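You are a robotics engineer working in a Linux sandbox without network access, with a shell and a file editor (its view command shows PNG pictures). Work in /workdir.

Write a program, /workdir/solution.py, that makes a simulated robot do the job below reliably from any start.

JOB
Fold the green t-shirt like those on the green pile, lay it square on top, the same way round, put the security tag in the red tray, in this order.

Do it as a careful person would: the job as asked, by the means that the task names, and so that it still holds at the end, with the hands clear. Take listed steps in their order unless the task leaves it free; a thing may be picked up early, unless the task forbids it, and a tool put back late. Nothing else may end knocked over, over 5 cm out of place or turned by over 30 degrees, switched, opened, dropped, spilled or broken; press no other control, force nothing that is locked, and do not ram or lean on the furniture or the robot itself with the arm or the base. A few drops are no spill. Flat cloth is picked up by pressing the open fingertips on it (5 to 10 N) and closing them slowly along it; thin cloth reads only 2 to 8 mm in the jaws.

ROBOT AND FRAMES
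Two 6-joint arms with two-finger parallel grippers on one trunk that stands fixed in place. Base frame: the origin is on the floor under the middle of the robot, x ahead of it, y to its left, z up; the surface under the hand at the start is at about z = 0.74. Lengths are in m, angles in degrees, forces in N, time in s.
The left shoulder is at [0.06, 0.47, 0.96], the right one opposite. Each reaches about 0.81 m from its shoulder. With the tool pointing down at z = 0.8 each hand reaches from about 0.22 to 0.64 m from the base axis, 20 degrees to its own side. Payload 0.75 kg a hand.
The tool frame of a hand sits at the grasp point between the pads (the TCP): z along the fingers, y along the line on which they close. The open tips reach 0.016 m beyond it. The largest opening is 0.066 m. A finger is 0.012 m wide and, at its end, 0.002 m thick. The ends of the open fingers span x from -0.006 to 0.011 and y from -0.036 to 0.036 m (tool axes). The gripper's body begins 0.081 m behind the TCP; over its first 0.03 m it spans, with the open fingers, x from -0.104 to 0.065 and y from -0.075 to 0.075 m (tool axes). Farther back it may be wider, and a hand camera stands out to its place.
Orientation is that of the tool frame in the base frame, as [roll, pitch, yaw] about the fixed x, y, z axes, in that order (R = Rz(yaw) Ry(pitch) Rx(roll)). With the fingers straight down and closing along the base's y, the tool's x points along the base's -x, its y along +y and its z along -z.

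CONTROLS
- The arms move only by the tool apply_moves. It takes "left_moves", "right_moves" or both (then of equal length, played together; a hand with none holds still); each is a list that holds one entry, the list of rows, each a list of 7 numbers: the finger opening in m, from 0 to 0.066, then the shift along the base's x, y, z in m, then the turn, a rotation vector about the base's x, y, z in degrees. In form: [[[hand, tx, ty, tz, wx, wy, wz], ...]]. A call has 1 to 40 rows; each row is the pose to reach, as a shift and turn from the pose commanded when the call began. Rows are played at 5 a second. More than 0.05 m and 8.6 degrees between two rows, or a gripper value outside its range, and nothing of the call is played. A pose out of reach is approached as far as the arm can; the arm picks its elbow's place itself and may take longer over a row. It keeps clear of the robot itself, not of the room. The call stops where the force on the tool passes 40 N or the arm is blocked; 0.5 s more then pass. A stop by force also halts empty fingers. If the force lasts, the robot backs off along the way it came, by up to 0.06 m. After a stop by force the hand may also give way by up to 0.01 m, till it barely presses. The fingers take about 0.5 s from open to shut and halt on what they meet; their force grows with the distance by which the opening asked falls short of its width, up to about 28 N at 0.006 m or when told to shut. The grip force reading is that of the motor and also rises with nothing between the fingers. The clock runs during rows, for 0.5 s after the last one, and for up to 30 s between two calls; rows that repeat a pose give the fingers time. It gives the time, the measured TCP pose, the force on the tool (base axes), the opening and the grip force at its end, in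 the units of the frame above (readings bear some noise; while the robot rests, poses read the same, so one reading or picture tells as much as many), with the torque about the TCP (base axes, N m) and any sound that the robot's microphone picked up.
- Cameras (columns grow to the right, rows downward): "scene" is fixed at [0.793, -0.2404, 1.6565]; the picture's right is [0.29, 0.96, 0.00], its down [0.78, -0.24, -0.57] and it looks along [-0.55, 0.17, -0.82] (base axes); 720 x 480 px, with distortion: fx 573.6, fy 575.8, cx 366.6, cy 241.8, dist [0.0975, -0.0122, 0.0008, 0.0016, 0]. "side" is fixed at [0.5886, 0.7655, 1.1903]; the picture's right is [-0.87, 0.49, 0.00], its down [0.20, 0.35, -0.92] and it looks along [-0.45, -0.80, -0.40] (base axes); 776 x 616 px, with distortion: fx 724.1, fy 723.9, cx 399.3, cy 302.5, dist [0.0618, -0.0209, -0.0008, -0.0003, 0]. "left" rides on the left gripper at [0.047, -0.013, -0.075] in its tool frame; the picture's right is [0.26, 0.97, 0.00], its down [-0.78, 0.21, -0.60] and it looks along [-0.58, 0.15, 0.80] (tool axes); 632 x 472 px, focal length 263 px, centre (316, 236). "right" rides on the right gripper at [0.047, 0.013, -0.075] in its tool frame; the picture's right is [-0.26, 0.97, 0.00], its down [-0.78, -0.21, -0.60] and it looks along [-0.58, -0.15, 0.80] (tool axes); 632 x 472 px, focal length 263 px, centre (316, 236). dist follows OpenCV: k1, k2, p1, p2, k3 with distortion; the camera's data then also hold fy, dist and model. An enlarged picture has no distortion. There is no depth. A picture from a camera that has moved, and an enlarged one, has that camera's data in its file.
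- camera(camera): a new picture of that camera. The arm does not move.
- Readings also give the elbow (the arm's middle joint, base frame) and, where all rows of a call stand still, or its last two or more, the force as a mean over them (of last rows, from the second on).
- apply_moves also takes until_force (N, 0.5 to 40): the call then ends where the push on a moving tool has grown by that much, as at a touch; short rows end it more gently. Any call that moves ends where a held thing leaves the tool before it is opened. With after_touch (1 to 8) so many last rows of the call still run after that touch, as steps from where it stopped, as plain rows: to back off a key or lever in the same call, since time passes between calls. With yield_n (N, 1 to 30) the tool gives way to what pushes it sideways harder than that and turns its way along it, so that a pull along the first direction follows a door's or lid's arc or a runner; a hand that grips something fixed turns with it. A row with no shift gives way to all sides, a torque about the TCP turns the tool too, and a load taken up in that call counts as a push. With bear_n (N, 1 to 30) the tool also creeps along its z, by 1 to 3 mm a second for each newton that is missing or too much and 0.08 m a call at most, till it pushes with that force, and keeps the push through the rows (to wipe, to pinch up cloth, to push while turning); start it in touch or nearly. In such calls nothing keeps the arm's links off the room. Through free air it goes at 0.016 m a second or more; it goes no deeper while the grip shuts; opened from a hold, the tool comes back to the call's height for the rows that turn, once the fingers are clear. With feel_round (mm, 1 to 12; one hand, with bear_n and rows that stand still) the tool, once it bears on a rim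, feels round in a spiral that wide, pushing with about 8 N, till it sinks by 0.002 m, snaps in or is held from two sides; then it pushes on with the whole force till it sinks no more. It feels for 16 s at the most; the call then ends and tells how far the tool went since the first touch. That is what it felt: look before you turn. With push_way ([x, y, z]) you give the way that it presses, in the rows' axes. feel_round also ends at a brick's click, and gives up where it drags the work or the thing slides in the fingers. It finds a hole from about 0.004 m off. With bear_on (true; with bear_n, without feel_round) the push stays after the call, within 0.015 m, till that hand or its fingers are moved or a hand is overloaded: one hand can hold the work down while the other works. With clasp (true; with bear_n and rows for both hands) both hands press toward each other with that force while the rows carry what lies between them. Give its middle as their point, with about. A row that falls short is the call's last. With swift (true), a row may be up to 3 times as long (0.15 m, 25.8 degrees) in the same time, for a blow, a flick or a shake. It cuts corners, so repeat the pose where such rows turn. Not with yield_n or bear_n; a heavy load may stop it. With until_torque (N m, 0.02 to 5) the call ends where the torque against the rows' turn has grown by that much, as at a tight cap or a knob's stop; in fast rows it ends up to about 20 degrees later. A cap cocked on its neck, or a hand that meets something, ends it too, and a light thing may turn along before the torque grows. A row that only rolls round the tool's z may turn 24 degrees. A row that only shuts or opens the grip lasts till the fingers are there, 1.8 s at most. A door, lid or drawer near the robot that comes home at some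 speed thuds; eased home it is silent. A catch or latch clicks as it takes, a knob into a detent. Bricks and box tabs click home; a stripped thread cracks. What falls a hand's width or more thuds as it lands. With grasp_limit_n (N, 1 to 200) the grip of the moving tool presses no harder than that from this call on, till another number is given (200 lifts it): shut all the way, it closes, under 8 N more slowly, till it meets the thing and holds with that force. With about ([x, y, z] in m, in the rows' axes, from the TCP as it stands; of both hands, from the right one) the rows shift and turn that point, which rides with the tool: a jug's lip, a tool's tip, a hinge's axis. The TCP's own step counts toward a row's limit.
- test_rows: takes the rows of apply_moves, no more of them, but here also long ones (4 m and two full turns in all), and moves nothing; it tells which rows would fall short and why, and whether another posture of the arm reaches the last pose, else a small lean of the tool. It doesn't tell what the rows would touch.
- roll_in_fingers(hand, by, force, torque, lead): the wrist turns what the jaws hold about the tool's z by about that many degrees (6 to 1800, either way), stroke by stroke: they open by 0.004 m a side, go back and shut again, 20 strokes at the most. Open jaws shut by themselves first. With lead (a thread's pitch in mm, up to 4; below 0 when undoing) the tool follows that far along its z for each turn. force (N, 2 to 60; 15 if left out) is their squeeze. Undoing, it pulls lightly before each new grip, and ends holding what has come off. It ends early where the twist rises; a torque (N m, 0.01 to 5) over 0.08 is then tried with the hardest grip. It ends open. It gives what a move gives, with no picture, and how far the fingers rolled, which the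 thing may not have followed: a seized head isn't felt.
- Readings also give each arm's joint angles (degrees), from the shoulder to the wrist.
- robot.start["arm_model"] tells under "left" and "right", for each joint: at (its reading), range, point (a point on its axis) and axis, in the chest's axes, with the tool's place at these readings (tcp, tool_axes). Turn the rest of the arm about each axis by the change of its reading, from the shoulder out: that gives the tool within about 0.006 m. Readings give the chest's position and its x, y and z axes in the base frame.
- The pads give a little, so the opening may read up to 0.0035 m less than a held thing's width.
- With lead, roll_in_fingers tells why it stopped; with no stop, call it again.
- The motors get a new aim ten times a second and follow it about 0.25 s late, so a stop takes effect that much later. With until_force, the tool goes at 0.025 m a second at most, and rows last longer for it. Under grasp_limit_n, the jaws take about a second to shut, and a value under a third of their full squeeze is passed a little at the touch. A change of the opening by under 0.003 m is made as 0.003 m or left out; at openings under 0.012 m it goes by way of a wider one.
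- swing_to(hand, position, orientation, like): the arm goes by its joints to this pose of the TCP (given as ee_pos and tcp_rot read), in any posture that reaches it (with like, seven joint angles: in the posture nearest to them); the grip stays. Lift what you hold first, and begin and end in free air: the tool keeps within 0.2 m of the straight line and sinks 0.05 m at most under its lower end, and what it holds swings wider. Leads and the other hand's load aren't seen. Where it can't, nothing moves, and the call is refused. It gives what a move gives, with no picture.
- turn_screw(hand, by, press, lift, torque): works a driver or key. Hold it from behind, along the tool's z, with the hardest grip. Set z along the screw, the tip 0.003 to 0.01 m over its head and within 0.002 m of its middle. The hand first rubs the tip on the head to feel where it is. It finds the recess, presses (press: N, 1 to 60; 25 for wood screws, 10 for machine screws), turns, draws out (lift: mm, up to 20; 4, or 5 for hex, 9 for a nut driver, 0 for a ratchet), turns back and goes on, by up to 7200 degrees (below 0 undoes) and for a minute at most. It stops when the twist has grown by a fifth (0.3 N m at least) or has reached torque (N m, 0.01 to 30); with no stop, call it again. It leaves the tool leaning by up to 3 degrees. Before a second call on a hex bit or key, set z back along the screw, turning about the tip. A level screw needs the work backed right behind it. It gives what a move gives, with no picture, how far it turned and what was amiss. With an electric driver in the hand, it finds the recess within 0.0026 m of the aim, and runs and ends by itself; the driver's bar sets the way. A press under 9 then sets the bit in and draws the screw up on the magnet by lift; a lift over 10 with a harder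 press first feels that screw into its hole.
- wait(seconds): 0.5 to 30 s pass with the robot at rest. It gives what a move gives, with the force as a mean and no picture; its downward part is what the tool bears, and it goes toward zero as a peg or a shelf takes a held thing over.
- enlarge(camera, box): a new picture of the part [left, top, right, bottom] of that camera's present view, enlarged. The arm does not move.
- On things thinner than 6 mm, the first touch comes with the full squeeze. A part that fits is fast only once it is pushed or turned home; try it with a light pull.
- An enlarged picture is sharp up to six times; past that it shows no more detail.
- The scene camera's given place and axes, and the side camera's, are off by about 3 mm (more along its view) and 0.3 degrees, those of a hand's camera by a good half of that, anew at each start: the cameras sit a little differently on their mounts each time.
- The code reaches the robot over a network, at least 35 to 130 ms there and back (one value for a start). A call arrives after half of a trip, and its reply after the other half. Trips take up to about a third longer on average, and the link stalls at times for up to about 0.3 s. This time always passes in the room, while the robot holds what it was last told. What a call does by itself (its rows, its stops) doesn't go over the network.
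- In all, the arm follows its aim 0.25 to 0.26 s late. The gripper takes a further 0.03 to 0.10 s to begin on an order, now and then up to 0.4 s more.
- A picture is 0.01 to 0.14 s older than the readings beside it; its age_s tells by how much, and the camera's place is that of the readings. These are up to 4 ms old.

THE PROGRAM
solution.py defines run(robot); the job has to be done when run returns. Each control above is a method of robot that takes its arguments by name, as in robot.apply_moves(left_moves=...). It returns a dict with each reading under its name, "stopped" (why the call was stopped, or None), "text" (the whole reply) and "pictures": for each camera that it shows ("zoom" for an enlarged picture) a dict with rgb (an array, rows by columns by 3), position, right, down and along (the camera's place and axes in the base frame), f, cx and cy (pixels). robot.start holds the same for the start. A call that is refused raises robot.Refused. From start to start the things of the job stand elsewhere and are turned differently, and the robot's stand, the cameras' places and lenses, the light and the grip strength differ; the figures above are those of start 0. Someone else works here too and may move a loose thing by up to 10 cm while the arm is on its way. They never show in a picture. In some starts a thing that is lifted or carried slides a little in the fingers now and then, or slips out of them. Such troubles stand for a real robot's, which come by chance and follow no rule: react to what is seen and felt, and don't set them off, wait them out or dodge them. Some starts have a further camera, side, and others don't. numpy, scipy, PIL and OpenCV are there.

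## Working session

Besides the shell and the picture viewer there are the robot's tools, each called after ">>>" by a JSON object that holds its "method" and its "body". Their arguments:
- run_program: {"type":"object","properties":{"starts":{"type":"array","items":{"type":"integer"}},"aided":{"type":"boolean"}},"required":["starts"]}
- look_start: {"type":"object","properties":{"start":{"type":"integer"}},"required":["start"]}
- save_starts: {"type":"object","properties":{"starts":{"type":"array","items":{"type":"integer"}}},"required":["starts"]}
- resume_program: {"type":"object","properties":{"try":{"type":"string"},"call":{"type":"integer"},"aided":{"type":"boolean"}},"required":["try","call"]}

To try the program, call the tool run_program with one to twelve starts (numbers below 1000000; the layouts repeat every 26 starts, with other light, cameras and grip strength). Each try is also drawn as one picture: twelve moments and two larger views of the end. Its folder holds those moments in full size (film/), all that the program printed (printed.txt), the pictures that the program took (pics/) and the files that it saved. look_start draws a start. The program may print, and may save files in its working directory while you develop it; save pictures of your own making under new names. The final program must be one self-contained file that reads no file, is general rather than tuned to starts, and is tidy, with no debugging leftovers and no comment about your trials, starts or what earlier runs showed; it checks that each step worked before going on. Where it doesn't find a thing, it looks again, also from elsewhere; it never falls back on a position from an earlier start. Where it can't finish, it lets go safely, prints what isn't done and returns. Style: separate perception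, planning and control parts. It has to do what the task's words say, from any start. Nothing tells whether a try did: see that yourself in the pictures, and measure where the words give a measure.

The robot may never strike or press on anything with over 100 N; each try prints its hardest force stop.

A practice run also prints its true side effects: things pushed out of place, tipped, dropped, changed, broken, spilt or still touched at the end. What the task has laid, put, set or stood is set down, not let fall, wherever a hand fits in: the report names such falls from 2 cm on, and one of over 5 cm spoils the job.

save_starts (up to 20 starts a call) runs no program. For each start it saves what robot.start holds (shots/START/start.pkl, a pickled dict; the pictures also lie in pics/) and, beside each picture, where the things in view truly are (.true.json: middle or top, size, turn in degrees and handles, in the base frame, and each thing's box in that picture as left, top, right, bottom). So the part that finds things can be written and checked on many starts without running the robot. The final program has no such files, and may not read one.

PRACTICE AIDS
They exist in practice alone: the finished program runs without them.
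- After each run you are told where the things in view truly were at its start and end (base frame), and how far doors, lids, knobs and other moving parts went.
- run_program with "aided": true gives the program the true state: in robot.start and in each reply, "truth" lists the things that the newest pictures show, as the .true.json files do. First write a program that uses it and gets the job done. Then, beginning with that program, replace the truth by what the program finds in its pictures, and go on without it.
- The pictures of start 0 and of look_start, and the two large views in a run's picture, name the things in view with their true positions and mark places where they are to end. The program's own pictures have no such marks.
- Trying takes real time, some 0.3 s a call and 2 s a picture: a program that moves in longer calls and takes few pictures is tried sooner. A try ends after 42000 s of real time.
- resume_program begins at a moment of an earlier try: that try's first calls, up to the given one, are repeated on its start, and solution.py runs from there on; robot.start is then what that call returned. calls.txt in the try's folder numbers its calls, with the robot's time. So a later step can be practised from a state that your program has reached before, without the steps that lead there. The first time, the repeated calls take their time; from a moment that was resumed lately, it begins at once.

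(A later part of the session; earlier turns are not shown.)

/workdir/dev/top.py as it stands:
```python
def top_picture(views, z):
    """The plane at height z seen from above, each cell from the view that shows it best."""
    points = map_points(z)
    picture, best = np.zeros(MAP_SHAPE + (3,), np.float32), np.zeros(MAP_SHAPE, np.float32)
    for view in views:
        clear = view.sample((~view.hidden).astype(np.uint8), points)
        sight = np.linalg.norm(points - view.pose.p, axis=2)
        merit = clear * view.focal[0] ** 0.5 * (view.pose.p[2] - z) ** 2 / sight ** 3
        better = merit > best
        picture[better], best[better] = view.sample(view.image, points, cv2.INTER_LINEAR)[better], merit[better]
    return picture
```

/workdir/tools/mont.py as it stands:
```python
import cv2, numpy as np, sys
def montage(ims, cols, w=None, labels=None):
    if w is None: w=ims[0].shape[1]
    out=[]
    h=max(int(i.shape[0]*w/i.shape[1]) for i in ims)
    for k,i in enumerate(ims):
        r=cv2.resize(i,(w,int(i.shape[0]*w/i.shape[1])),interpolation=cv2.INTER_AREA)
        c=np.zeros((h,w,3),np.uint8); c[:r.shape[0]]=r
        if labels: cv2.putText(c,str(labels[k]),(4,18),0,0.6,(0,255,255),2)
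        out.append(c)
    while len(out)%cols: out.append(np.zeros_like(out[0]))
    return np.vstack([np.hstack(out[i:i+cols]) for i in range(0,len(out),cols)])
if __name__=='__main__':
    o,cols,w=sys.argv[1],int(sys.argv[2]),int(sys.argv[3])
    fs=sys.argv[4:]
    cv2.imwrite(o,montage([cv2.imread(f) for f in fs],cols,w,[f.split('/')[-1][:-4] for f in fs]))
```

View /workdir/view/a.png

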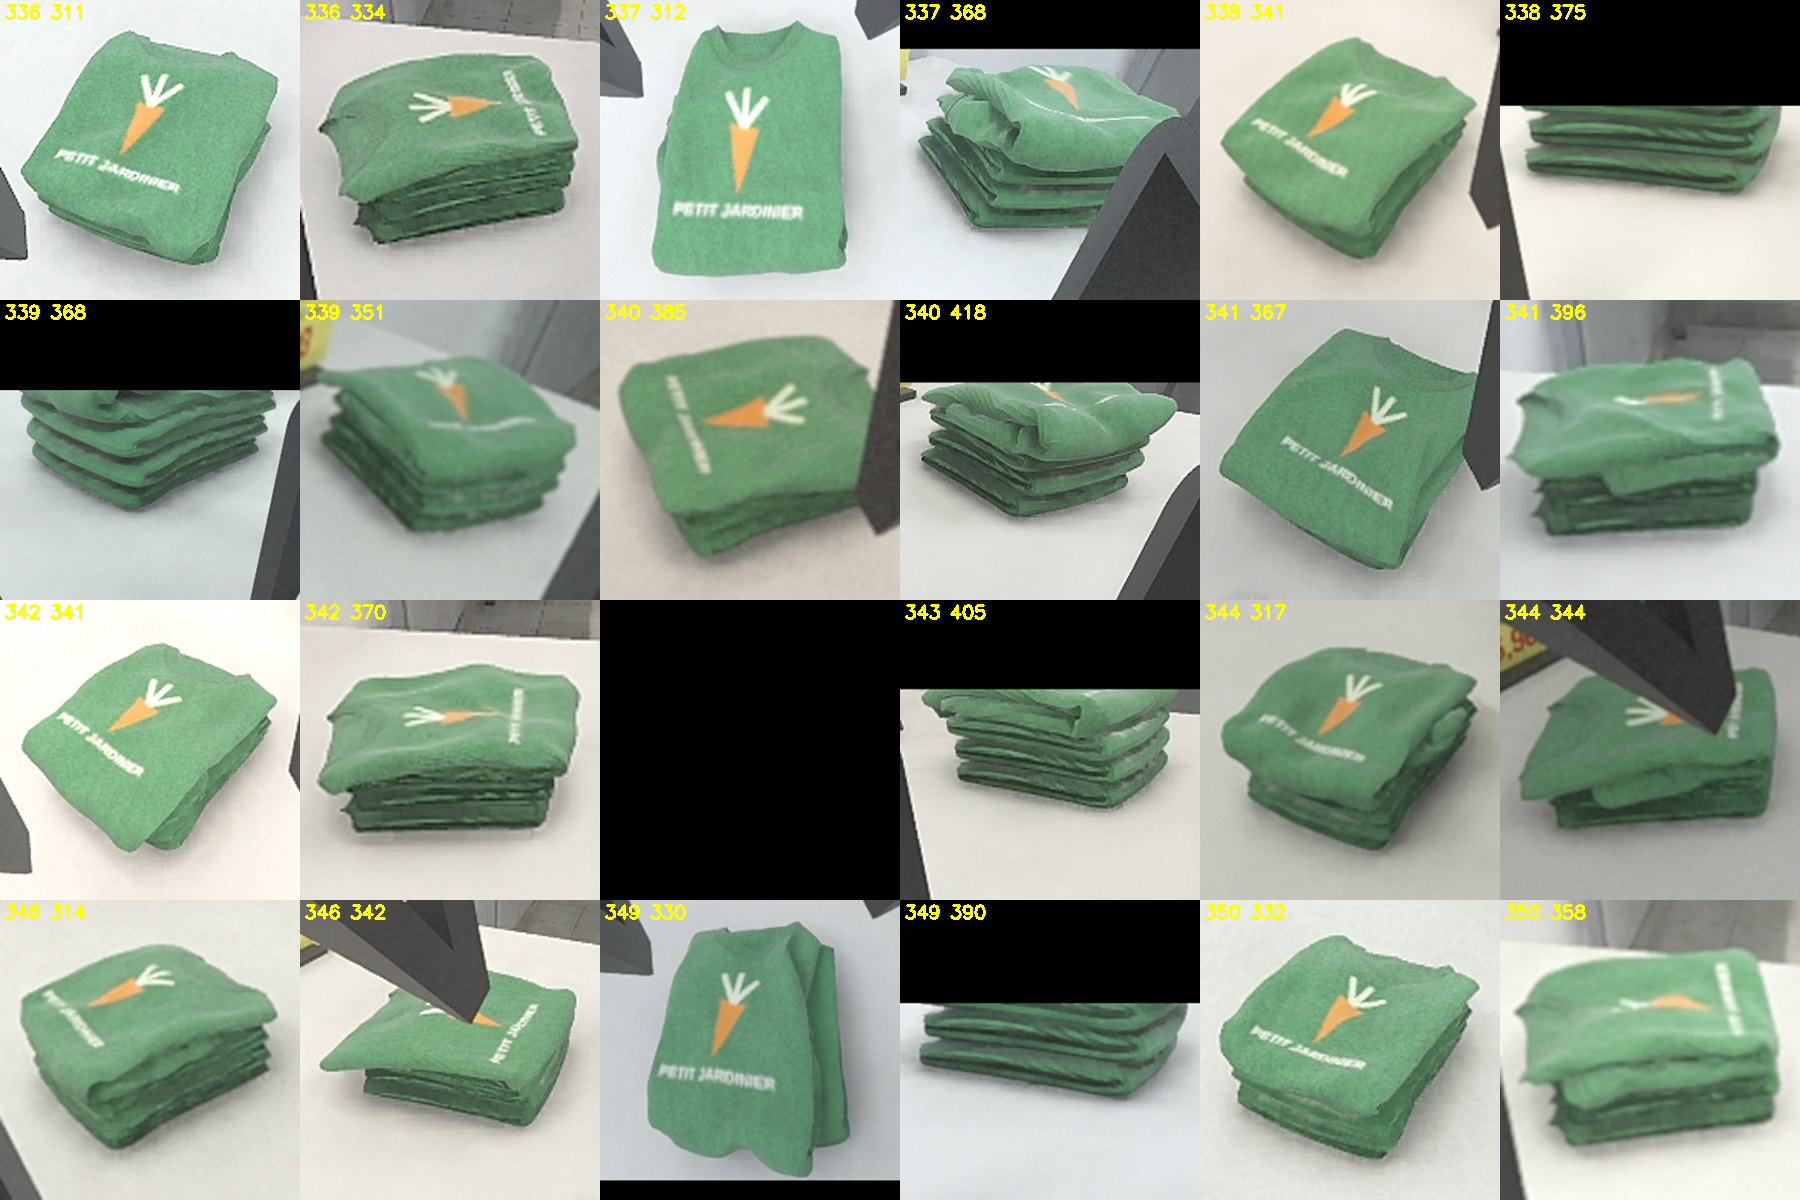

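```bash
cd /workdir && cat tools/judge.py; cat tools/onpile.py; cat tools/lib.py; cat src/e_job*
```

```text
"""judge.py RUN [v]: per start the last JUDGE line"""
import sys,re,glob,ast,numpy as np
for d in sorted(glob.glob(f'/workdir/runs/{sys.argv[1]}_*'),key=lambda d:int(d.split('start')[-1])):
    T=open(d+'/trace.txt').read(); s=d.split('start')[-1]; v=re.findall(r'variant (.*)',T)
    J=re.findall(r'JUDGE (\w+) pile \[[^\]]*\] corners (\[\[.*?\]\]) neck (\[.*?\]) own (\[\[.*?\]\]) top ([\d.]+)',T)
    if not J: print(s,v,'no judge'); continue
    c,n,o=[np.array(ast.literal_eval(x)) for x in J[-1][1:4]]
    S=re.findall(r'STACK (.*)',T)
    print(s,*v,'x',c[:,0].min(),c[:,0].max(),'y',c[:,1].min(),c[:,1].max(),'neck',n,'own',o.tolist(),'top',J[-1][4],'sq',T.count('JUDGE square'))
    if len(sys.argv)>2:
        print('    corners',c.tolist(),re.sub(r' +',' ',S[0]))
        for l in re.findall(r'HANG (.*)',T)[-3:]: print('    ',re.sub(r' +',' ',l).replace(', ',','))
"""onpile.py run[,run] [which: first|last|all] [w]: the laid shirt in the true pile frame"""
import sys,re; exec(open('/workdir/tools/lib.py').read())
which=sys.argv[2] if len(sys.argv)>2 else 'first'; w=int(sys.argv[3]) if len(sys.argv)>3 else 300; ims=[];lab=[]
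for d in sum([bystart(f'/workdir/runs/{r}'+('' if 'start' in r else '_*')) for r in sys.argv[1].split(',')],[]):
    J=[(int(m[0]),[float(x) for x in m[2].split()],m[1]) for m in re.findall(r'\[(\d+) [^\]]*\] JUDGE (\w+) pile \[([^\]]*)\]',open(d+'/trace.txt').read())]
    fs=sorted(glob.glob(d+'/m*_onpile.pkl')); tk=[f for f in fs if min(J,key=lambda j:abs(j[0]-int(f.split('/')[-1][1:4])))[2]=='tuck']; fs={'tuck':fs[:1]+tk[-1:]+fs[-1:],'first':fs[:1],'last':fs[-1:],'ends':fs[:1]+fs[1:][-1:],'all':fs}[which]
    for f in fs:
        n=int(f.split('/')[-1][1:4]); views,t=load_shot(f); fr=np.array(min(J,key=lambda j:abs(j[0]-n))[1])
        g=(np.indices((w,w)).transpose(1,2,0)-w/2)*-0.34/w; P=np.dstack([placed(g,fr),np.full((w,w),PILE_TOP+0.02)])
        def merit(v):
            c=v.sample((~v.hidden).astype(np.uint8),P); return c.mean()**3*((v.pose.p[2]-PILE_TOP)/np.linalg.norm(v.pose.p-at(fr,PILE_TOP)))**3
        v=max(views,key=merit); im=bgr(v.sample(v.image,P,cv2.INTER_LINEAR)).copy(); q=lambda p:tuple(int(round(x)) for x in (w/2-np.array(p)[::-1]*w/0.34))
        cv2.polylines(im,[np.array([q(p) for p in rectangle(*PILE_SIZE)])],True,(0,0,255),1)
        if t:
            for i,c in enumerate(t['own_corners']+[t['neck']]): cv2.putText(im,'0123n'[i],np.array(q(seen_from(c[:2],fr)))+[-4,4],0,0.45,(255,0,255),1)
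        ims.append(im); lab.append(d.split('start')[-1]+' '+str(n))
save(ims,lab,min(len(ims),1800//w),w)
import glob,sys,pickle,json
sys.path.insert(0,'/workdir/tools')
from mont import montage
for _f in sorted(glob.glob('/workdir/src/*.py')): exec(compile(open(_f).read(),_f,'exec'))
exec(open('/workdir/dev/top.py').read())
np.set_printoptions(precision=3,suppress=True,linewidth=200)
def bgr(img): return np.clip(img[:,:,::-1]*225,0,255).astype(np.uint8)
def upright(m): return np.ascontiguousarray(m[::-1,::-1])   # robot at the bottom, its left on the left
def px(p): c=cells_of(p); return (int(round(MAP_SHAPE[1]-1-c[1])),int(round(MAP_SHAPE[0]-1-c[0])))
class _R:
    def __init__(s,start): s.start=start
def load_survey(d):
    rec,T=pickle.load(open(d+'/survey.pkl','rb')); st=int(d.split('start')[-1]); s0=pickle.load(open(f'/workdir/shots/{st%26}/start.pkl','rb'))
    cal=Calibration(); eyes=Eyes(_R(s0),None,cal)
    views=[View(n,p,Pose(*r) if r else None) for n,p,r in rec]
    eyes.learn_fingers(views); return views,cal,eyes,T
def load_shot(f):
    rec,t=pickle.load(open(f,'rb')); views=[]
    for name,jpg,hid,pose,focal,centre,dist in rec:
        v=View.__new__(View); v.name=name; v.image=cv2.imdecode(jpg,1).astype(np.float32)/200; v.pose=v.given=Pose(*pose); v.focal,v.centre,v.dist=focal,centre,dist
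        v.classes=colour_classes(cv2.GaussianBlur(v.image,(0,0),0.7),9); v.hidden=np.zeros(v.classes.shape,bool)
        v.hide(np.unpackbits(hid)[:v.classes.size].reshape(v.classes.shape)>0); views.append(v)
    return views,t
def true_things(st):
    T={}
    for f in glob.glob(f'/workdir/shots/{st%26}/pics/*.true.json'):
        for t in json.load(open(f))['things']:
            if 'centre' in t and t['centre'][2]>=T.get(t['name'],t)['centre'][2]: T[t['name']]=t
    return T
def canvas(views,z=TABLE_Z+0.004): return upright(bgr(top_picture([v for v in views if v.name in HANDS] or views,z))).copy()
def draw(im,pts,col=(0,0,255),close=True): cv2.polylines(im,[np.array([px(p) for p in pts])],close,col,1)
def dot(im,p,col=(0,0,255)): cv2.circle(im,px(p[:2]),3,col,-1)
def crop(im,x0,x1,y0,y1):
    r=lambda x:max(0,469-int((x-0.08)/0.002)); c=lambda y:max(0,859-int((y+0.9)/0.002)); return im[r(x1):r(x0),c(y1):c(y0)]
def save(ims,lab,cols,w): cv2.imwrite('/workdir/view/a.png',montage(ims,cols,w,lab))
def bystart(pat): return sorted(glob.glob(pat),key=lambda d:(d.split('_start')[0],int(d.split('start')[1].split('/')[0]),d))
def load_pics(d,first=2,last=29):
    """Views of a try from its pics folder; the tool's pose is derived from the camera's."""
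    s0=pickle.load(open('/workdir/shots/0/start.pkl','rb')); views=[]; mount={}
    for h in HANDS:
        R=Rotation.from_euler('xyz',s0[h+'_tcp_rot'],degrees=True).as_matrix(); v=View(h,s0['pictures'][h]); mount[h]=(R.T@(v.given.p-s0[h+'_ee_pos']),R.T@v.given.R)
    for f in sorted(glob.glob(d+'/pics/*.png')):
        n,name=f.split('/')[-1][:-4].split('_',1)
        if not first<=int(n)<=last: continue
        pic=json.load(open(f[:-3]+'json')); pic['rgb']=cv2.imread(f)[:,:,::-1]; v=View(name,pic); v.n=int(n)
        if name in HANDS:
            R=Rotation.from_matrix(v.given.R@mount[name][1].T).as_matrix(); v.read=Pose(v.given.p-R@mount[name][0],R)
        views.append(v)
    return views


# ======================================================================
# The job
# ======================================================================

FOLDING, STACKING, TAG_AWAY = "fold the shirt", "lay it square on the pile", "put the tag in the tray"
PILE_BACK, TRAY_BACK = "put the pile back", "put the tray back"
COLLAR_SLACK = 0.019        # so far the laid shirt's collar may lie off the pile's middle line


class Job:
    def __init__(self, robot):
        self.calibration = Calibration()
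        self.arms = Arms(robot, self.calibration)
        self.eyes = Eyes(robot, self.arms, self.calibration)
        self.hands = Hands(self.arms, self.eyes)
        self.undone = {FOLDING, STACKING, TAG_AWAY}
        self.table = self.cloth = self.tag = self.tray = self.tray_home = self.pile_home = None
        self.frame, self.stages = None, {}              # of the spread shirt, and how far its sides are folded
        self.pile = self.top = self.top_height = None   # the frames of the pile and of the shirt on top
        self.stretches = 0                              # later ones try other tips of the shirt
        self.beneath = None                             # the pile as seen from the shirt, once that is laid on it

    def persist(self, step, *args, tries=3, then=None):
        """Does a step; after trouble lets go and does it anew."""
        for left in reversed(range(tries)):
            try:
                return step(*args)
            except Trouble:
                self.hands.let_go()
                if not left:
                    raise
                if then:
                    then()

    # ---------------------------------------------------------------- looking

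    def calibrate(self):
        """Looks over the table and measures the arms' errors on what stands there; returns the pictures.

        It is done again if the pictures disagree, as when a thing is moved meanwhile."""
        for _ in range(3):
            views = []
            for index, poses in enumerate(zip(*(survey_poses(hand) for hand in HANDS))):
                views += self.hands.views_from(dict(zip(HANDS, poses)))
                views += [self.eyes.view(name) for name in self.eyes.fixed if index == 3]
            self.eyes.learn_fingers(views)
            self.calibration.fit(views)
            self.pile = find_pile([view for view in views if view.name in HANDS])
            views += self.look_at_pile()
            if self.calibration.fit(views) < 1.5:
                break
        return views

    def survey(self):
        """Finds the table's edges and all things on it."""
        views = self.calibrate()
        self.table = Table(*table_edges(views))
        views = [view for view in views if view.name in HANDS]
        self.top, self.top_height = find_top_shirt(views, self.pile) or (self.top, self.top_height)
        self.pile = self.pile_home = self.top
        self.tray, self.tag = (self.find(kind, None, views) for kind in ("tray", "tag"))
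        self.cloth = self.cloth_in(views) or self.look()

    def views_of(self, x, y):
        """Pictures of a place from above, by the hands that reach there."""
        return [view for holds in lookouts(x, y) for view in self.hands.views(holds)]

    def views_over(self, pile, along):
        return [view for pose in overhead_poses(pile, along) for view in self.hands.views_from({"right": pose})]

    def cloth_in(self, views):
        return find_cloth(views, [block(PILE_SIZE[0] + 0.035, PILE_SIZE[1] + 0.03, self.pile, PILE_TOP + 0.003)])

    def look(self, spot=None):
        """Looks at the shirt anew: where it is expected, else to both sides."""
        x, y = self.table.spread[:2] - [SHIRT_LENGTH / 2, 0.0] if spot is None else spot[:2]
        for place in ((x, np.clip(y, -0.15, 0.15)), (0.45, -0.3), (0.45, 0.3)):
            cloth = self.cloth_in(self.views_of(*place))
            if cloth:
                self.cloth, self.frame = cloth, None if self.frame is None else cloth.fit(self.frame, self.stages)
                return cloth
        raise Trouble("the shirt is not to be seen")

    def find(self, kind, near, views=()):
        """The tray or the tag: in some pictures, else looked for around its last place, else all over the table."""
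        state = find_thing(views, kind, near)
        if state is None and near is not None:
            state = find_thing(self.views_of(*near[:2]), kind, near)
        for y in (-0.45, 0.0, 0.35, -0.65):
            if state is None:
                state = find_thing(self.views_of(0.42, y), kind)
        if state is None:
            raise Trouble(f"the {kind} is not to be seen")
        return state

    def look_at_pile(self):
        """Finds the pile by its top shirt, near its last place or else along the table; returns the pictures."""
        last = [] if self.pile is None else [self.pile]
        for place in last + [np.array([0.5, y, 0.0]) for y in (-0.2, -0.4, -0.6)]:
            views = self.views_over(place, -0.035)
            found = find_top_shirt(views, place)
            if found is not None:
                self.top, self.top_height = found
                self.pile = self.top if self.beneath is None else frame_from(self.beneath, self.top)
                return views
        raise Trouble("the pile is not to be seen")

    # ---------------------------------------------------------------- the tray, the tag and the pile

    def approach(self, kind, state, hand, stages):
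        """Comes down to the tray or the tag through the Holds that stages gives for it; follows it if it has moved."""
        stage, searched = 0, False
        for _ in range(8):
            holds = stages(state)
            if stage == 0:
                self.hands.travel({**self.hands.idle(), hand: carrying(hand, *holds[0])})
            else:
                self.hands.place(hand, carrying(hand, *holds[stage]))
            before, seen = state, find_thing([self.eyes.view(hand)], kind, state)
            if seen is None and not searched:
                state, stage, searched = self.find(kind, state), 0, True
                continue
            state = state if seen is None else seen
            stage = stage + 1 if distance(state[:2], before[:2]) < 0.02 else 0
            if stage == len(holds):
                return state
        raise Trouble(f"the {kind} could not be approached")

    def move_tray(self, goal):
        """Lifts the tray a little by its left wall and sets it down in another frame."""
        def over(frame, spot, z):
            yaw = wrap(2 * frame[2]) / 2
            return Hold(at(placed(spot, (*frame[:2], yaw)), TABLE_Z + z), yaw)

        wall = (0.0, TRAY_SIZE[1] / 2 - 0.003)
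        start = self.tray = self.approach("tray", self.tray, "left", lambda frame: [over(frame, (-0.01, 0.01), 0.2)])
        self.tray_home = start if self.tray_home is None else self.tray_home
        self.undone.add(TRAY_BACK)
        self.hands.must({"left": [to(carrying("left", *over(start, wall, 0.055)), 0.04)]})
        self.hands.grasp("left", over(start, wall, 0.013), 0.0005)
        self.hands.bring("left", [over(start, wall, 0.025), over(goal, wall, 0.025)])
        self.hands.set_down("left", over(goal, wall, 0.015), 0.035)
        self.tray = self.find("tray", goal)
        if distance(self.tray[:2], goal[:2]) > 0.025 or abs(wrap(2 * (self.tray[2] - goal[2]))) > 30.0:
            raise Trouble("the tray does not stand where it should")

    def move_tag(self, hand, goal):
        """Carries the tag low over the table to a spot, or into the tray if the goal is that."""
        pile = Box(self.pile, PILE_SIZE, PILE_TOP + 0.01 if self.beneath is None else STACK_TOP + 0.005)
        tray = Box(self.tray, TRAY_SIZE, TABLE_Z + TRAY_SIZE[2])
        around = ([pile], goal[2]) if goal is self.tray else ([pile, tray],)
        holds = []

        def stages(tag):
            if not holds or distance(holds[0].tip[:2], tag[:2]) > 0.02:
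                holds[:] = level_holds(hand, self.table.tag_way(hand, tag, goal, pile, tray), *around)
            return [holds[0]._replace(tip=at(tag, TABLE_Z + z)) for z in (0.12, 0.045)]

        self.tag = self.approach("tag", self.tag, hand, stages)
        self.hands.grasp(hand, holds[0]._replace(tip=at(self.tag, holds[0].tip[2])), 0.03)
        self.hands.bring(hand, holds[1:-1])
        self.tag = np.r_[goal[:2], 0.0]
        self.hands.set_down(hand, holds[-1], OPEN)

    def slide_pile(self, goal):
        """Presses on the pile and slides it into a frame."""
        for within in (0.012, 0.015, 0.025, 0.035):
            way, turn = goal[:2] - self.pile[:2], wrap(goal[2] - self.pile[2])
            if near_to(self.pile, goal, within, 500.0 * within):
                return
            if within == 0.035:
                raise Trouble("the pile did not slide into place")
            self.undone.add(PILE_BACK)
            self.hands.slide(self.pile, goal[:2] + 0.012 * unit(way), PILE_TOP, 1.08 * turn)
            self.pile = goal
            self.look_at_pile()

    def push_pile(self, goal):
        """Pushes the pile into a frame by its sides, so that the shirt on top stays as it lies."""
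        for count in range(8):
            if near_to(self.pile, goal, 0.02 + 0.002 * count, 12.0 + count):
< truncated lines 262-273 >
...rth is not None:
            self.persist(self.move_tray, berth)
        aside = self.table.pile_berth(self.pile_home)
        berth = self.table.tag_berth(self.tag, [self.pile_home, aside, self.table.pile_dock(aside)])
        if berth is not None:
            self.persist(self.move_tag, "right", berth)
            self.tag = self.find("tag", self.tag)
        self.persist(self.slide_pile, aside, then=self.look_at_pile)

    def put_back(self):
        """Returns the pile and the tray to their places."""
        if PILE_BACK in self.undone:
            move = self.slide_pile if self.beneath is None else self.push_pile
            self.persist(move, self.pile_home, then=self.look_at_pile)
            if near_to(self.pile, self.pile_home, 0.045, 27.0):
                self.undone.remove(PILE_BACK)
        if TRAY_BACK in self.undone:
            self.persist(self.move_tray, self.tray_home)
            self.undone.remove(TRAY_BACK)

    def put_tag_in_tray(self):
        for _ in range(7):
            self.tray, self.tag = self.find("tray", self.tray), self.find("tag", self.tag)
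            if (np.abs(seen_from(self.tag[:2], self.tray)) < np.array(TRAY_SIZE[:2]) / 2 - 0.015).all():
                return self.undone.remove(TAG_AWAY)
            try:
                self.move_tag(*self.table.tag_leg(self.tag, self.tray, self.pile))
            except Trouble:
                self.hands.let_go()
        raise Trouble("the tag did not get into the tray")

    # ---------------------------------------------------------------- spreading

    def take(self, plan, opening=0.036):
        """Pinches the shirt as a plan says; looks and plans anew if it has moved or is missed."""
        for attempt in range(3):
            pinches = plan(self.cloth)
            if not pinches or None in pinches:
                raise Trouble("the shirt is out of reach")
            views = self.hands.hover(pinches, opening)
            there = all(self.cloth.still_in(view, pinch.spot) for view, pinch in zip(views, pinches))
            if (there or attempt or self.hands.holding) and self.hands.pinch(pinches, opening):
                return pinches
            if self.hands.holding:
                break
            self.look(self.cloth.centre)
        raise Trouble("the shirt could not be pinched")

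    def fetch(self, handle):
        """Brings the tip that a handle picks within the left hand's reach; returns the handle that picks it there.

        A heap is slid; a shirt that is too wide for that is drawn by the tip."""
        shift = [max(0.5, self.table.near + 0.22), self.table.y + 0.05] - handle(self.cloth)
        if self.cloth.outline[:, 1].max() + shift[1] < self.table.y + 0.27:
            spot = points_of(self.cloth.field < 0.8 * self.cloth.field.min()).mean(0)
            self.hands.slide(spot, spot + shift, TABLE_Z + 0.025)
            self.look(spot + shift)
            return handle
        if nearer_hand(handle(self.cloth)) == "left":
            return handle
        pinch, = self.take(lambda cloth: [tip_pinch(cloth, "right", handle(cloth))], 0.044)
        x, y = max(self.table.near + 0.04, 0.32), self.table.y
        self.hands.carry({"right": [at(pinch.spot, 0.9), (0.56, y - 0.12, 1.2), (0.58, y - 0.12, 1.16),
                                    (x + 0.12, y - 0.04, 0.95), (x, y + 0.04, 0.765)]})
        self.hands.release(opening=0.04)
        self.look()
        return lambda cloth: min(cloth.tips(), key=lambda tip: distance(tip, (x - 0.01, y + 0.05)))

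    def stretch(self, rank):
        """Hangs the shirt from a tip, takes the tip farthest from that too, and lays it out between them."""
        def handle(cloth):
            return cloth.handle(rank)

        first = tip_pinch(self.cloth, "left", handle(self.cloth))
        fetched = self.fetch(handle) if first is None or first.lean > 30.0 else handle
        first, = self.take(lambda cloth: [tip_pinch(cloth, "left", fetched(cloth))], 0.044)
        x, y = max(0.48, self.table.near + 0.2), self.table.y
        self.hands.carry({"left": [at(first.spot, 0.9), (x, y - 0.08, 1.23), (x, y - 0.1, 1.19),
                                   (x, y + 0.06, 0.98), (x, y + 0.27, 0.8)]})
        self.cloth = self.cloth_in(self.hands.views({"right": Hold((x - 0.15, y - 0.16, 1.08), 0.0)}))
        if not self.cloth:
            raise Trouble("the shirt is not to be seen")
        held = self.arms.tip("left")[:2]
        second, = self.take(lambda cloth: [tip_pinch(cloth, "right", cloth.trailing(held))], 0.044)
        half = min(0.22, distance(second.spot[:2], held) / 2 + 0.025)
        start = max(self.table.near + 0.02, 0.27)
        path = ((x - 0.06, 0.95), (start, 1.1), (start, 1.06), (start + 0.15, 0.92), (start + 0.35, 0.765))
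        self.hands.carry({hand: [(ahead, y + SIDE[hand] * half, z) for ahead, z in path] for hand in HANDS})
        # The right sleeve is turned in on top, so that it cannot end up under the shirt.
        tuck = ((0.005, 0.03, 0.8), (0.015, 0.08, 0.8), (0.025, 0.115, 0.775))
        self.hands.carry({"right": [(start + 0.35 - back, y - half + inward, z) for back, inward, z in tuck]}, 0.14)
        self.hands.release(opening=0.04)

    def lay_by_hem(self, hem):
        """Lifts the shirt by the corners of its hem and draws it out flat toward the robot."""
        self.take(lambda cloth: hem_pinches(cloth, hem))
        span = HEM_WIDTH - 0.034
        y, end = self.table.y, self.table.spread[0] - SHIRT_LENGTH + 0.02
        top = TABLE_Z + SHIRT_LENGTH + 0.025
        far, farther = farthest_for_both(y, span, top), farthest_for_both(y, span, top - 0.06)
        path = ((hem[0] + 0.05, 0.86, 0), (far - 0.2, top - 0.1, 0), (far - 0.1, top, 0), (far, top, 0),
                (farther, top - 0.06, 0), ((farther + end) / 2 + 0.02, 0.93, 20), (end + 0.05, 0.785, 15),
                (end, TABLE_Z + 0.015, 0))
        self.hands.carry({hand: [Hold((x, y + SIDE[hand] * span / 2, z), -90.0 * SIDE[hand], lean, 0.0)
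                                 for x, z, lean in path] for hand in HANDS})
        self.hands.release((-0.008, 0.0))

    def spread(self):
        """Works on the shirt until it lies flat, face down, with its hem toward the robot."""
        lays, amiss = 0, False
        for _ in range(10):
            hem = None if amiss else hem_to_lift(self.cloth)
            if hem is None:
                self.stretches += 1
                self.stretch(max(self.stretches - 2, 0) % 3)
            elif hem[0] < self.table.near + 0.004:
                spot = placed([0.2, 0.0], hem)
                self.hands.slide(spot, spot + [0.07, 0.0], TABLE_Z + 0.008)
                hem = None
            else:
                self.lay_by_hem(hem)
            cloth = self.look()
            lays, amiss = 0 if hem is None else lays + 1, False
            if lays:
                frame = cloth.fit(self.table.spread, {})
                share = cloth.share(placed(BODY_OUTLINE, frame), self.table.near)
                collar_out = frame[0] > self.table.spread[0] - 0.028 and (cloth.collar_depth(frame) > 0.006 or lays > 2)
                amiss = cloth.printed or share < (0.905 if lays > 1 else 0.7) or lays > 3
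                if not amiss and collar_out and (share > 0.94 or lays > 1):
                    self.frame = frame
                    return
        raise Trouble("the shirt did not spread")

    # ---------------------------------------------------------------- folding

    def fold_over(self, plan, side, stage):
        """Takes a point of one side of the shirt over to its goal, if a plan finds one; the side is then at a stage."""
        if not plan(self.cloth):
            return
        pinch, = self.take(plan)
        self.hands.carry({pinch.hand: fold_path(pinch, self.arms.tip(pinch.hand))}, 0.16)
        self.hands.release(-0.012 * side * across(direction(self.frame[2])))
        self.stages[side] = stage
        self.look()

    def fold_corner(self, side):
        stage = self.stages.get(side, "corner in")
        self.fold_over(lambda cloth: corner_fold(cloth, self.frame, side, self.table.near), side, stage)

    def fold_in(self, side, part):
        self.fold_over(lambda cloth: side_fold(cloth, self.frame, side, self.table.near, part), side, "all in")

    def tuck_in(self, side, extent):
        self.fold_over(lambda cloth: sleeve_tuck(self.frame, side, extent), side, "all in")

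    def fold_sides(self):
        """Folds in the hem's corners, the sleeves and what still stands out; a strip as wide as the pile is left."""
        self.persist(self.push_on, max(self.table.near - 0.01, NEAREST_X - 0.025), then=self.look)
        extent = self.cloth.sleeve_extent(self.frame, -1)
        for side in (1, -1):
            self.persist(self.fold_corner, side, then=self.look)
        for side in (1, -1):
            self.persist(self.fold_in, side, SLEEVE, then=self.look)
        self.persist(self.tuck_in, -1, extent, then=self.look)
        for side in (1, -1):
            self.persist(self.fold_corner, side, then=self.look)
            self.persist(self.fold_in, side, ANYWHERE, then=self.look)
        self.persist(self.push_on, max(self.table.near - 0.01, NEAREST_X + 0.003), then=self.look)

    def strip(self):
        """The frame of the strip that the side folds have left."""
        frame, widths = self.cloth.strip(self.frame)
        if widths.min() < 0.115 or widths.max() > PILE_SIZE[1] + 0.04:
            raise Trouble("the shirt does not lie as a strip")
        return frame

    def push_on(self, nearest):
        """Slides the shirt away from the robot if its hem lies nearer than it can be pinched."""
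        short = nearest - (self.frame[0] - SHIRT_LENGTH)
        if short > 0.0:
            shift = np.array([short + 0.03, 0.0])
            spot = placed([-0.14, 0.0], self.frame)
            spot[0] = min(spot[0], 0.61 - shift[0])
            self.hands.slide(spot, spot + shift, TABLE_Z + (0.015 if self.stages else 0.008))
            self.frame = self.frame + np.r_[shift, 0.0]
            self.look()

    def fold_half(self):
        """Lays the hem on the shoulders; returns the frame of the package, x toward its collar."""
        nearest = max(NEAREST_X, self.table.near + 0.008)
        pinches = self.take(lambda cloth: end_pinches(cloth, self.strip(), HEM, nearest))
        frame = self.strip()
        paths = half_fold(self.cloth, frame, pinches)
        self.hands.carry(paths, 0.14)
        self.hands.release(0.012 * direction(frame[2]))
        package, size = self.look(paths["left"][-1].tip[:2] - [0.08, 0.07]).box(frame[2])
        if np.abs(size + SETTLING - PILE_SIZE).max() > 0.028:
            raise Trouble("the shirt did not fold in half")
        self.frame = None
        return package

    # ---------------------------------------------------------------- stacking

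    def turn_round(self, package):
        """Slides the package nearer, its crease turned away from the robot; returns its frame, x toward the crease."""
        for _ in range(3):
            if distance(package[:2], self.table.turning[:2]) > 0.04:
                self.hands.slide(package, self.table.turning, TABLE_Z + 0.012)
                package = self.look(self.table.turning).box(package[2])[0]
        package = package - [0.0, 0.0, 180.0]
        for goal in (self.table.turning, self.table.lifting, self.table.lifting):
            turn = wrap(goal[2] - package[2])
            if distance(package[:2], goal[:2]) > 0.025 or abs(turn) > 14.0:
                self.hands.slide(package, goal, TABLE_Z + 0.012, 1.08 * turn)
                package = self.look(goal).box(goal[2])[0]
        return package

    def lay_on_pile(self, package):
        """Lifts the package by its crease and draws it onto the pile from beyond, collar side up."""
        def plan(cloth):
            return end_pinches(cloth, cloth.box(package[2])[0], CREASE)

        if plan(self.cloth) is None:
            raise Trouble("the folded shirt is out of reach")
        self.persist(self.slide_pile, self.table.pile_dock(self.pile, hull(self.cloth.outline), plan(self.cloth)[1]),
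                     then=self.look_at_pile)
        pinches = self.take(plan, 0.044)
        transfer = Transfer(*self.cloth.box(package[2]), pinches)
        self.hands.carry(transfer.lift(self.pile), 0.12)
        self.drape(transfer)
        self.look_at_stack()

    def drape(self, transfer):
        """Lays the hanging package down, strokes over the end that was held curled up, and pats it flat."""
        self.hands.settle(HANDS, 0.004)
        self.hands.carry(transfer.lay(self.pile), 0.12)
        self.hands.release(-0.034 * direction(self.pile[2]), 0.03)
        self.hands.pat(crease_pats(self.pile))

    def look_at_stack(self):
        """Finds how the shirt lies on the pile, which has stayed in its place, and whether that is square."""
        pile = self.pile
        views = self.look_at_pile()
        if self.top_height < PILE_TOP + 0.008 or distance(self.top[:2], pile[:2]) > 0.07:
            raise Trouble("the shirt does not lie on the pile")
        self.pile, self.beneath = pile, frame_in(pile, self.top)
        views += self.views_over(pile, 0.06)
        self.undone.add(STACKING)
        if max(abs(collar_offset(self.top, pile)), overhang(views, pile).max()) < 0.025:
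            self.undone.remove(STACKING)
        return views

    def square_up(self):
        """Slides the chest of the laid shirt until its collar lies on the pile's middle line."""
        for _ in range(2):
            if abs(collar_offset(self.top, self.pile)) > COLLAR_SLACK:
                self.hands.slide(*collar_slide(self.top, self.pile))
                self.look_at_stack()

    # ---------------------------------------------------------------- all steps

    def fold_and_stack(self):
        self.make_room()
        self.persist(self.spread, then=self.look)
        self.fold_sides()
        package = self.persist(self.fold_half, then=self.look)
        self.undone.discard(FOLDING)
        self.lay_on_pile(self.turn_round(package))

    def begin_anew(self):
        self.undone.add(FOLDING)
        self.frame, self.stages, self.stretches = None, {}, 0
        if distance(self.look().centre, self.pile[:2]) < PILE_SIZE[0] / 2:
            raise Trouble("the shirt lies in disorder on the pile")

    def do(self):
        self.persist(self.survey, tries=2)
        try:
            self.persist(self.fold_and_stack, then=self.begin_anew)
            self.persist(self.square_up, then=self.look_at_stack)
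        finally:
            self.put_back()
        self.put_tag_in_tray()


def run(robot):
    job = Job(robot)
    try:
        job.do()
        job.hands.travel(job.hands.idle())
    except (Trouble, robot.Refused) as trouble:
        print(f"Stopped: {trouble}")
        job.hands.let_go()
    if job.undone:
        print("Not done:", "; ".join(sorted(job.undone)))
```

```bash
cd /workdir && awk '/^class Calibration/,/^def find_pile/' src/b_vision.py | head -190; grep -n "^def \|^class " src/b_vision.py; awk '/^def overhang/,/^$/' src/b_vision.py; awk '/^def find_top_shirt/,/^def overhang/' src/b_vision.py
```

```text
class Calibration:
    """The errors of both arms and of the fixed cameras, fitted to sightings of things at rest."""

    ARM_SPREAD = np.r_[1.0, 1.0, 1.5, 4.0, 3.0, 3.0, [0.2] * 3, [0.002] * 3]
    MOUNT_SPREAD = np.r_[[0.3] * 3, [0.003] * 3]

    def __init__(self):
        self.arms = {hand: ArmErrors(hand) for hand in HANDS}
        self.mounts = {}

    def camera(self, view, q=None):
        if view.name in HANDS:
            return self.arms[view.name].camera(view.read, view.given, q)
        mount = self.mounts.get(view.name, np.zeros(6))
        return Pose(view.given.p + mount[3:], turn_matrix(mount[:3]) @ view.given.R)

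    def fit(self, views):
        """Fits the errors and corrects the views' poses; returns the mean error left, in pixels."""
        sightings = [s for view in views for s in sightings_in(view)]
        groups = {kind: agreeing(sightings, kind, 0.09) for kind in ("tray", "tag", "green print", "blue print")}
        groups = {kind: group for kind, group in groups.items() if len(group) >= 2}
        if not groups:
            return np.inf
        fixed = sorted({view.name for view in views} - set(HANDS))
        joints = {view: inverse(view.name, view.read) for view in views if view.name in HANDS}
        spots = {kind: np.median([s.spot for s in group], axis=0) for kind, group in groups.items()}
        guess = np.concatenate([locate(group) if kind in SHAPES else at(spots[kind], PILE_TOP)
                                for kind, group in groups.items()])
        spread = np.concatenate([self.ARM_SPREAD] * 2 + [self.MOUNT_SPREAD] * len(fixed)
                                + [[0.2, 0.2, 90.0 if kind in SHAPES else 0.03] for kind in groups])
        first = len(spread) - len(guess)

        def residuals(x):
            values = x * spread
            self.arms = {hand: ArmErrors(hand, values[12 * i:12 * i + 12]) for i, hand in enumerate(HANDS)}
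            self.mounts = dict(zip(fixed, values[24:first].reshape(-1, 6)))
            things = dict(zip(groups, (guess + values[first:]).reshape(-1, 3)))
            cameras = {view: self.camera(view, joints.get(view)) for view in views}
            errors = [misfit(s, things[s.kind], cameras[s.view]) for group in groups.values() for s in group]
            return np.concatenate(errors + [x])

        x = np.zeros(len(spread))
        for loss, scale in (("soft_l1", 15.0), ("soft_l1", 3.0), ("cauchy", 2.0)):
            x = least_squares(residuals, x, loss=loss, f_scale=scale, ftol=1e-3, max_nfev=10).x
        error = np.abs(residuals(x)[:-len(spread)]).mean()
        for view in views:
            view.pose = self.camera(view)
        return error


# ======================================================================
# Perception: the table and the pile
# ======================================================================

def table_edges(views):
    """The near and the left edge of the table: straight steps in brightness on which the views agree."""
    points = map_points(TABLE_Z)
    steps, counts = np.zeros((2,) + MAP_SHAPE), np.zeros((2,) + MAP_SHAPE)
    for view in views:
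        level = np.log(cv2.GaussianBlur(view.sample(view.image.mean(2), points, cv2.INTER_LINEAR), (0, 0), 1.0) + 0.05)
        colourless = np.uint8(~view.hidden & np.isin(view.classes, (UNKNOWN, PLAIN, GREY)))
        usable = ~grown(view.sample(colourless, points) == 0, 5)
        for axis in (0, 1):
            steps[axis] += usable * np.clip(np.roll(level, -3, axis) - np.roll(level, 3, axis), -0.12, 0.12)
            counts[axis] += usable
    x, y = points[:, 0, 0], points[0, :, 1]
    along_y, along_x = np.abs(y + 0.05) < 0.42, np.abs(x - 0.5) < 0.2
    near = steps[0][:, along_y].sum(1) / (counts[0][:, along_y].sum(1) + 400)
    side = steps[1][along_x].sum(0) / (counts[1][along_x].sum(0) + 100)
    near, side = (ndimage.gaussian_filter1d(profile, 1.5) for profile in (near, side))

    def first_step(places, strength):
        strong = np.flatnonzero(strength > max(0.03, 0.45 * strength.max()))
        return places[strong[0]] if len(strong) else places[-1]

    return (float(first_step(x[x < 0.42][::-1], near[x < 0.42][::-1])),
            float(first_step(y[y > 0.3], -side[y > 0.3])))


def block(length, width, frame, top):
    """The corners of a box that stands on the table."""
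    return np.array([at(corner, z) for corner in rectangle(length, width, frame) for z in (TABLE_Z, top)])


def fit_outline(field, points, guess, spread=(0.05, 0.05, 20.0), scale=0.004):
    """The frame near a guess that puts points on the outline whose signed distance is the field."""
    def residuals(x):
        return np.r_[value_at(field, placed(points, guess + x * spread)) / scale, 0.7 * x]

    x = np.zeros(3)
    for loss, width in (("soft_l1", 2.0), ("cauchy", 1.0)):
        x = least_squares(residuals, x, loss=loss, f_scale=width, diff_step=None, jac="3-point", max_nfev=40).x
    return guess + x * spread


def along_path(corners, step=0.01):
    """Points at even steps along a chain of corners."""
    corners = np.asarray(corners, float)
    return np.vstack([np.linspace(a, b, max(2, int(distance(a, b) / step) + 1))[:-1]
                      for a, b in zip(corners[:-1], corners[1:])] + [corners[-1:]])


def green_patches(views, z, solids=()):
    """The patches of green cloth with their prints, the largest first."""
    mask = colour_map(views, (GREEN, ORANGE), z, solids)
    return [ndimage.binary_fill_holes(blob) for blob in blobs(opened(closed(mask, 2), 1), 500)]


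def find_pile(views):
13:def disc(radius):
17:def grown(mask, radius):
21:def opened(mask, radius):
25:def closed(mask, radius):
29:def blobs(mask, least):
36:def round_part(mask):
43:def colour_classes(image, ceiling):
57:class View:
123:def map_points(z):
128:def points_of(mask):
132:def cells_of(points):
136:def value_at(layer, points):
143:def region(polygon):
149:def rectangle(length, width, frame=(0.0, 0.0, 0.0)):
153:def signed_distance(mask):
159:def outline_of(mask):
164:def colour_map(views, colours, z, solids=()):
192:def rounded_rectangle(length, width, radius, z):
206:def sighting(view, kind, blob, z, whole):
223:def sightings_in(view):
254:def agreeing(sightings, kind, within):
260:def misfit(seen, state, camera):
269:def locate(group):
284:def find_thing(views, kind, near=None, within=0.16):
291:class Calibration:
345:def table_edges(views):
370:def block(length, width, frame, top):
375:def fit_outline(field, points, guess, spread=(0.05, 0.05, 20.0), scale=0.004):
386:def along_path(corners, step=0.01):
393:def green_patches(views, z, solids=()):
399:def find_pile(views):
410:def overhang(views, pile):
418:def find_top_shirt(views, near):
454:def both_halves(points):
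458:class Cloth:
577:def find_cloth(views, solids, z=TABLE_Z + 0.004):
def overhang(views, pile):
    """How far green cloth stands out beyond the pile's far, left, near and right side."""
    patches = green_patches(views, PILE_TOP + 0.015)
    patch = min(patches, key=lambda patch: distance(points_of(patch).mean(0), pile[:2]))
    local = seen_from(outline_of(patch), pile)
    return np.r_[local.max(0), -local.min(0)] - np.tile(PILE_SIZE, 2) / 2

def find_top_shirt(views, near):
    """The frame and the height of the folded shirt whose print is seen near a frame; None if there is none."""
    place = placed([-PRINT_BACK, 0.0], near)
    sightings = [s for view in views for s in sightings_in(view) if distance(s.spot, place) < 0.16]
    group = agreeing(sightings, "green print", 0.06)
    spot = locate(group) if group else np.zeros(3)
    if not PILE_TOP - 0.03 < spot[2] < STACK_TOP + 0.04:
        return None
    strokes = [[(0.022, 0.0), (0.05, 0.0)], [(0.022, 0.0), (0.046, 0.021)], [(0.022, 0.0), (0.046, -0.021)],
               [(-0.048, -0.055), (-0.048, 0.055)]]
    pale_print = np.vstack([along_path(stroke, 0.004) for stroke in strokes])
    yaws, scores = near[2] + np.arange(-45.0, 45.5), 0.0
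    for seen in group:
        view, centre = seen.view, seen.view.on_plane(seen.pixel, spot[2])[0]
        points = np.array([[at(point, spot[2]) for point in placed(pale_print, (*centre, yaw))] for yaw in yaws])
        pale = cv2.GaussianBlur(view.image.min(2) * ~view.hidden, (0, 0), 1.5)
        scores = scores + view.sample(pale, points, cv2.INTER_LINEAR).mean(1)
    yaw = yaws[np.argmax(scores)] + 1.0
    return np.r_[spot[:2] + PRINT_BACK * direction(yaw), yaw], spot[2]


# ======================================================================
# Perception: the shirt
# ======================================================================

# Half of the flat shirt's outline. The frame sits between the collar's points, with x away from the hem.
SHIRT_LENGTH, HEM_WIDTH = 0.43, 0.314
FOLD = PILE_SIZE[1] / 2 - 0.0035    # the sides are folded a little narrow, since they give way as the shirt is lifted
HEM_FOLDED = 0.175                  # at the hem they are folded so that the corners nearly meet
SETTLING = 0.006                    # a package grows by so much as it is laid on the pile
HEM_MISFIT = 0.008
HALF_SHIRT = np.array([(-0.014, 0.0), (-0.011, 0.028), (0.0, 0.045), (-0.012, 0.057), (-0.045, 0.13),
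                       (-0.105, 0.24), (-0.19, 0.195), (-0.188, 0.16), (-SHIRT_LENGTH, HEM_WIDTH / 2),
                       (-SHIRT_LENGTH, 0.0)])


def both_halves(points):
    return np.vstack([points, np.asarray(points)[::-1] * [1, -1]])


class Cloth:
    """The loose shirt as it is seen from above."""

    def __init__(self, mask, printed):
        self.mask, self.printed = mask, printed
        self.field = signed_distance(mask)
        self.outline = outline_of(mask)
        self.centre = points_of(mask).mean(0)
        self.area = mask.sum() * CELL ** 2

    def share(self, polygon, near_edge):
        """The part of a polygon, as far as it lies on the table, that the cloth covers."""
        inside = region(np.maximum(polygon, [near_edge + 0.005, -1.0]))
        return (inside & self.mask).sum() / max(inside.sum(), 1)

    def inward(self, point, radius=0.03):
        """The way into the cloth from a point of its outline."""
        cells = points_of(self.mask)
        return unit(cells[np.linalg.norm(cells - point, axis=1) < radius].mean(0) - point)

    def tips(self):
        """The points that stand out from the bulk, the sharpest first."""
        out = value_at(signed_distance(opened(self.mask, 0.045 / CELL)), self.outline)
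        out = ndimage.gaussian_filter1d(out + 0.1 * np.linalg.norm(self.outline - self.centre, axis=1), 2, mode="wrap")
        peaks = np.flatnonzero(out == ndimage.maximum_filter1d(out, 41, mode="wrap"))
        return self.outline[peaks[np.argsort(-out[peaks])]]

    def hems(self):
        """Frames of straight edges as wide as the hem with square sides, x into the cloth, with their misfit."""
        half = HEM_WIDTH / 2
        shape = along_path([(0.12, half), (0.0, half), (0.0, -half), (0.12, -half)])
        found = []
        for yaw in range(0, 360, 20):
            local = seen_from(self.outline, (0.0, 0.0, yaw))
            end = local[local[:, 0] < local[:, 0].min() + 0.08]
            guess = np.r_[placed([local[:, 0].min() + 0.02, (end[:, 1].min() + end[:, 1].max()) / 2], (0, 0, yaw)), yaw]
            frame = fit_outline(self.field, shape, guess)
            if all(distance(frame[:2], other[:2]) > 0.05 for _, other in found):
                found.append((self.misfit(placed(shape, frame)), frame))
        return sorted(found, key=lambda item: item[0])

    def handle(self, rank):
        """The tip to hang the shirt from: its left sleeve's if it lies open enough to tell, else one by its rank."""
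        misfit, hem = self.hems()[0] if self.area > 0.1 else (1.0, None)
        if misfit > HEM_MISFIT:
            return self.tips().take(rank, axis=0, mode="wrap")
        return self.outline[np.argmax(seen_from(self.outline, hem) @ (0.5, -1.0 if self.printed else 1.0))]

    def trailing(self, held):
        """The point of the outline farthest from where the shirt is held, rather one near the robot."""
        return max(self.outline, key=lambda point: distance(point, held) - 0.35 * point[0])

    def corner(self, frame, way):
        """The point of the outline that lies farthest out one way, near the origin of a frame."""
        near = self.outline[np.linalg.norm(self.outline - frame[:2], axis=1) < 0.07]
        return near[np.argmax(seen_from(near, frame) @ way)] if len(near) else np.asarray(frame[:2])

    def fit(self, guess, stages):
        """The frame of the spread shirt; stages tells for its sides, +1 and -1, how far they are folded."""
        shoulder = along_path(HALF_SHIRT[3:5])
        sides = {None: [shoulder, along_path([HALF_SHIRT[7], (-0.38, HEM_WIDTH / 2)])],
                 "corner in": [shoulder, along_path([(-0.22, 0.145), (-0.38, 0.095)])],
                 "all in": [along_path([(-0.05, FOLD), (-0.3, FOLD)])]}
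        collar = along_path(np.vstack([HALF_SHIRT[:4], [(-0.022, 0.08)]]), 0.004)
        shape = np.vstack([np.vstack([collar, *sides[stages.get(side)]]) * [1, side] for side in (1, -1)])
        frames = [fit_outline(self.field, shape, start) for start in (guess, self.collar_end(guess))]
        return min(frames, key=lambda frame: self.misfit(placed(shape, frame)))

    def misfit(self, points):
        return np.minimum(np.abs(value_at(self.field, points)), 0.03).mean()

    def collar_end(self, frame):
        """A frame moved along its axis to the far end of the cloth."""
        local = seen_from(points_of(self.mask), frame)
        local = local[np.abs(local[:, 1]) < max(0.15, np.abs(local[:, 1]).min() + 0.05)]
        end = local[:, 0].max()
        shoulders = local[local[:, 0] > end - 0.04, 1]
        return np.r_[placed([end, (shoulders.min() + shoulders.max()) / 2], frame), frame[2]]

    def edge(self, frame, point, way):
        """The last point of cloth on the ray from a point along a way, all in a frame."""
        ray = np.asarray(point) + np.outer(np.arange(0.3, -0.05, -CELL / 2), way)
        return ray[np.argmax(value_at(self.field, placed(ray, frame)) < 0)]

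    def sleeve_extent(self, frame, side):
        """How far the upper part of the sleeve on one side stands out from the middle line."""
        local = seen_from(self.outline, frame)
        return (side * local[local[:, 0] > -0.125, 1]).max()

    def collar_depth(self, frame):
        """How far the lower of the collar's points stands out beyond the neck between them."""
        ends = [np.array([self.edge(frame, (-0.05, v), (1.0, 0.0))[0] for v in np.linspace(*span, 9)])
                for span in ((-0.064, -0.03), (-0.02, 0.02), (0.03, 0.064))]
        return min(ends[0].max(), ends[2].max()) - np.median(ends[1])

    def strip(self, frame):
        """The frame on the middle line of the shirt with its sides folded in, and its widths along it."""
        lengths = np.linspace(-0.06, -0.38, 17)
        sides = np.array([[self.edge(frame, (u, 0.0), (0.0, side))[1] for u in lengths] for side in (1, -1)])
        slope, offset = np.polyfit(lengths, sides.mean(0), 1)
        return np.r_[placed([0.0, offset], frame), frame[2] + np.degrees(np.arctan(slope))], sides[0] - sides[1]

    def box(self, yaw):
        """The frame and size of the rectangle, turned about as given, that fits the cloth best."""
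        def tightest(angle):
            local = seen_from(self.outline, (0.0, 0.0, angle))
            low, high = np.percentile(local, (4, 96), axis=0)
            return np.prod(high - low), np.r_[placed((low + high) / 2, (0.0, 0.0, angle)), angle], high - low

        return min((tightest(angle) for angle in yaw + np.arange(-40.0, 40.5)), key=lambda box: box[0])[1:]

    def still_in(self, view, spot):
        """Whether a picture shows the cloth around a spot where it was."""
        cells = spot[:2] + CELL * 2 * (np.indices((31, 31)).transpose(1, 2, 0) - 15)
        classes = view.sample(view.classes, np.dstack([cells, np.full(cells.shape[:2], spot[2] + 0.004)]))
        depth = value_at(self.field, cells)
        return ((classes == PLAIN) & (depth < -0.012) | (classes == GREEN) & (depth > 0.03)).mean() < 0.08


def find_cloth(views, solids, z=TABLE_Z + 0.004):
    """The largest patch of green on the table beside some solids, or None."""
    patches = [p for p in green_patches(views, z, solids) if points_of(p)[:, 0].mean() < 0.85]
    if not patches:
        return None
    return Cloth(patches[0], (colour_map(views, (ORANGE,), z, solids) & patches[0]).sum() > 30)
```

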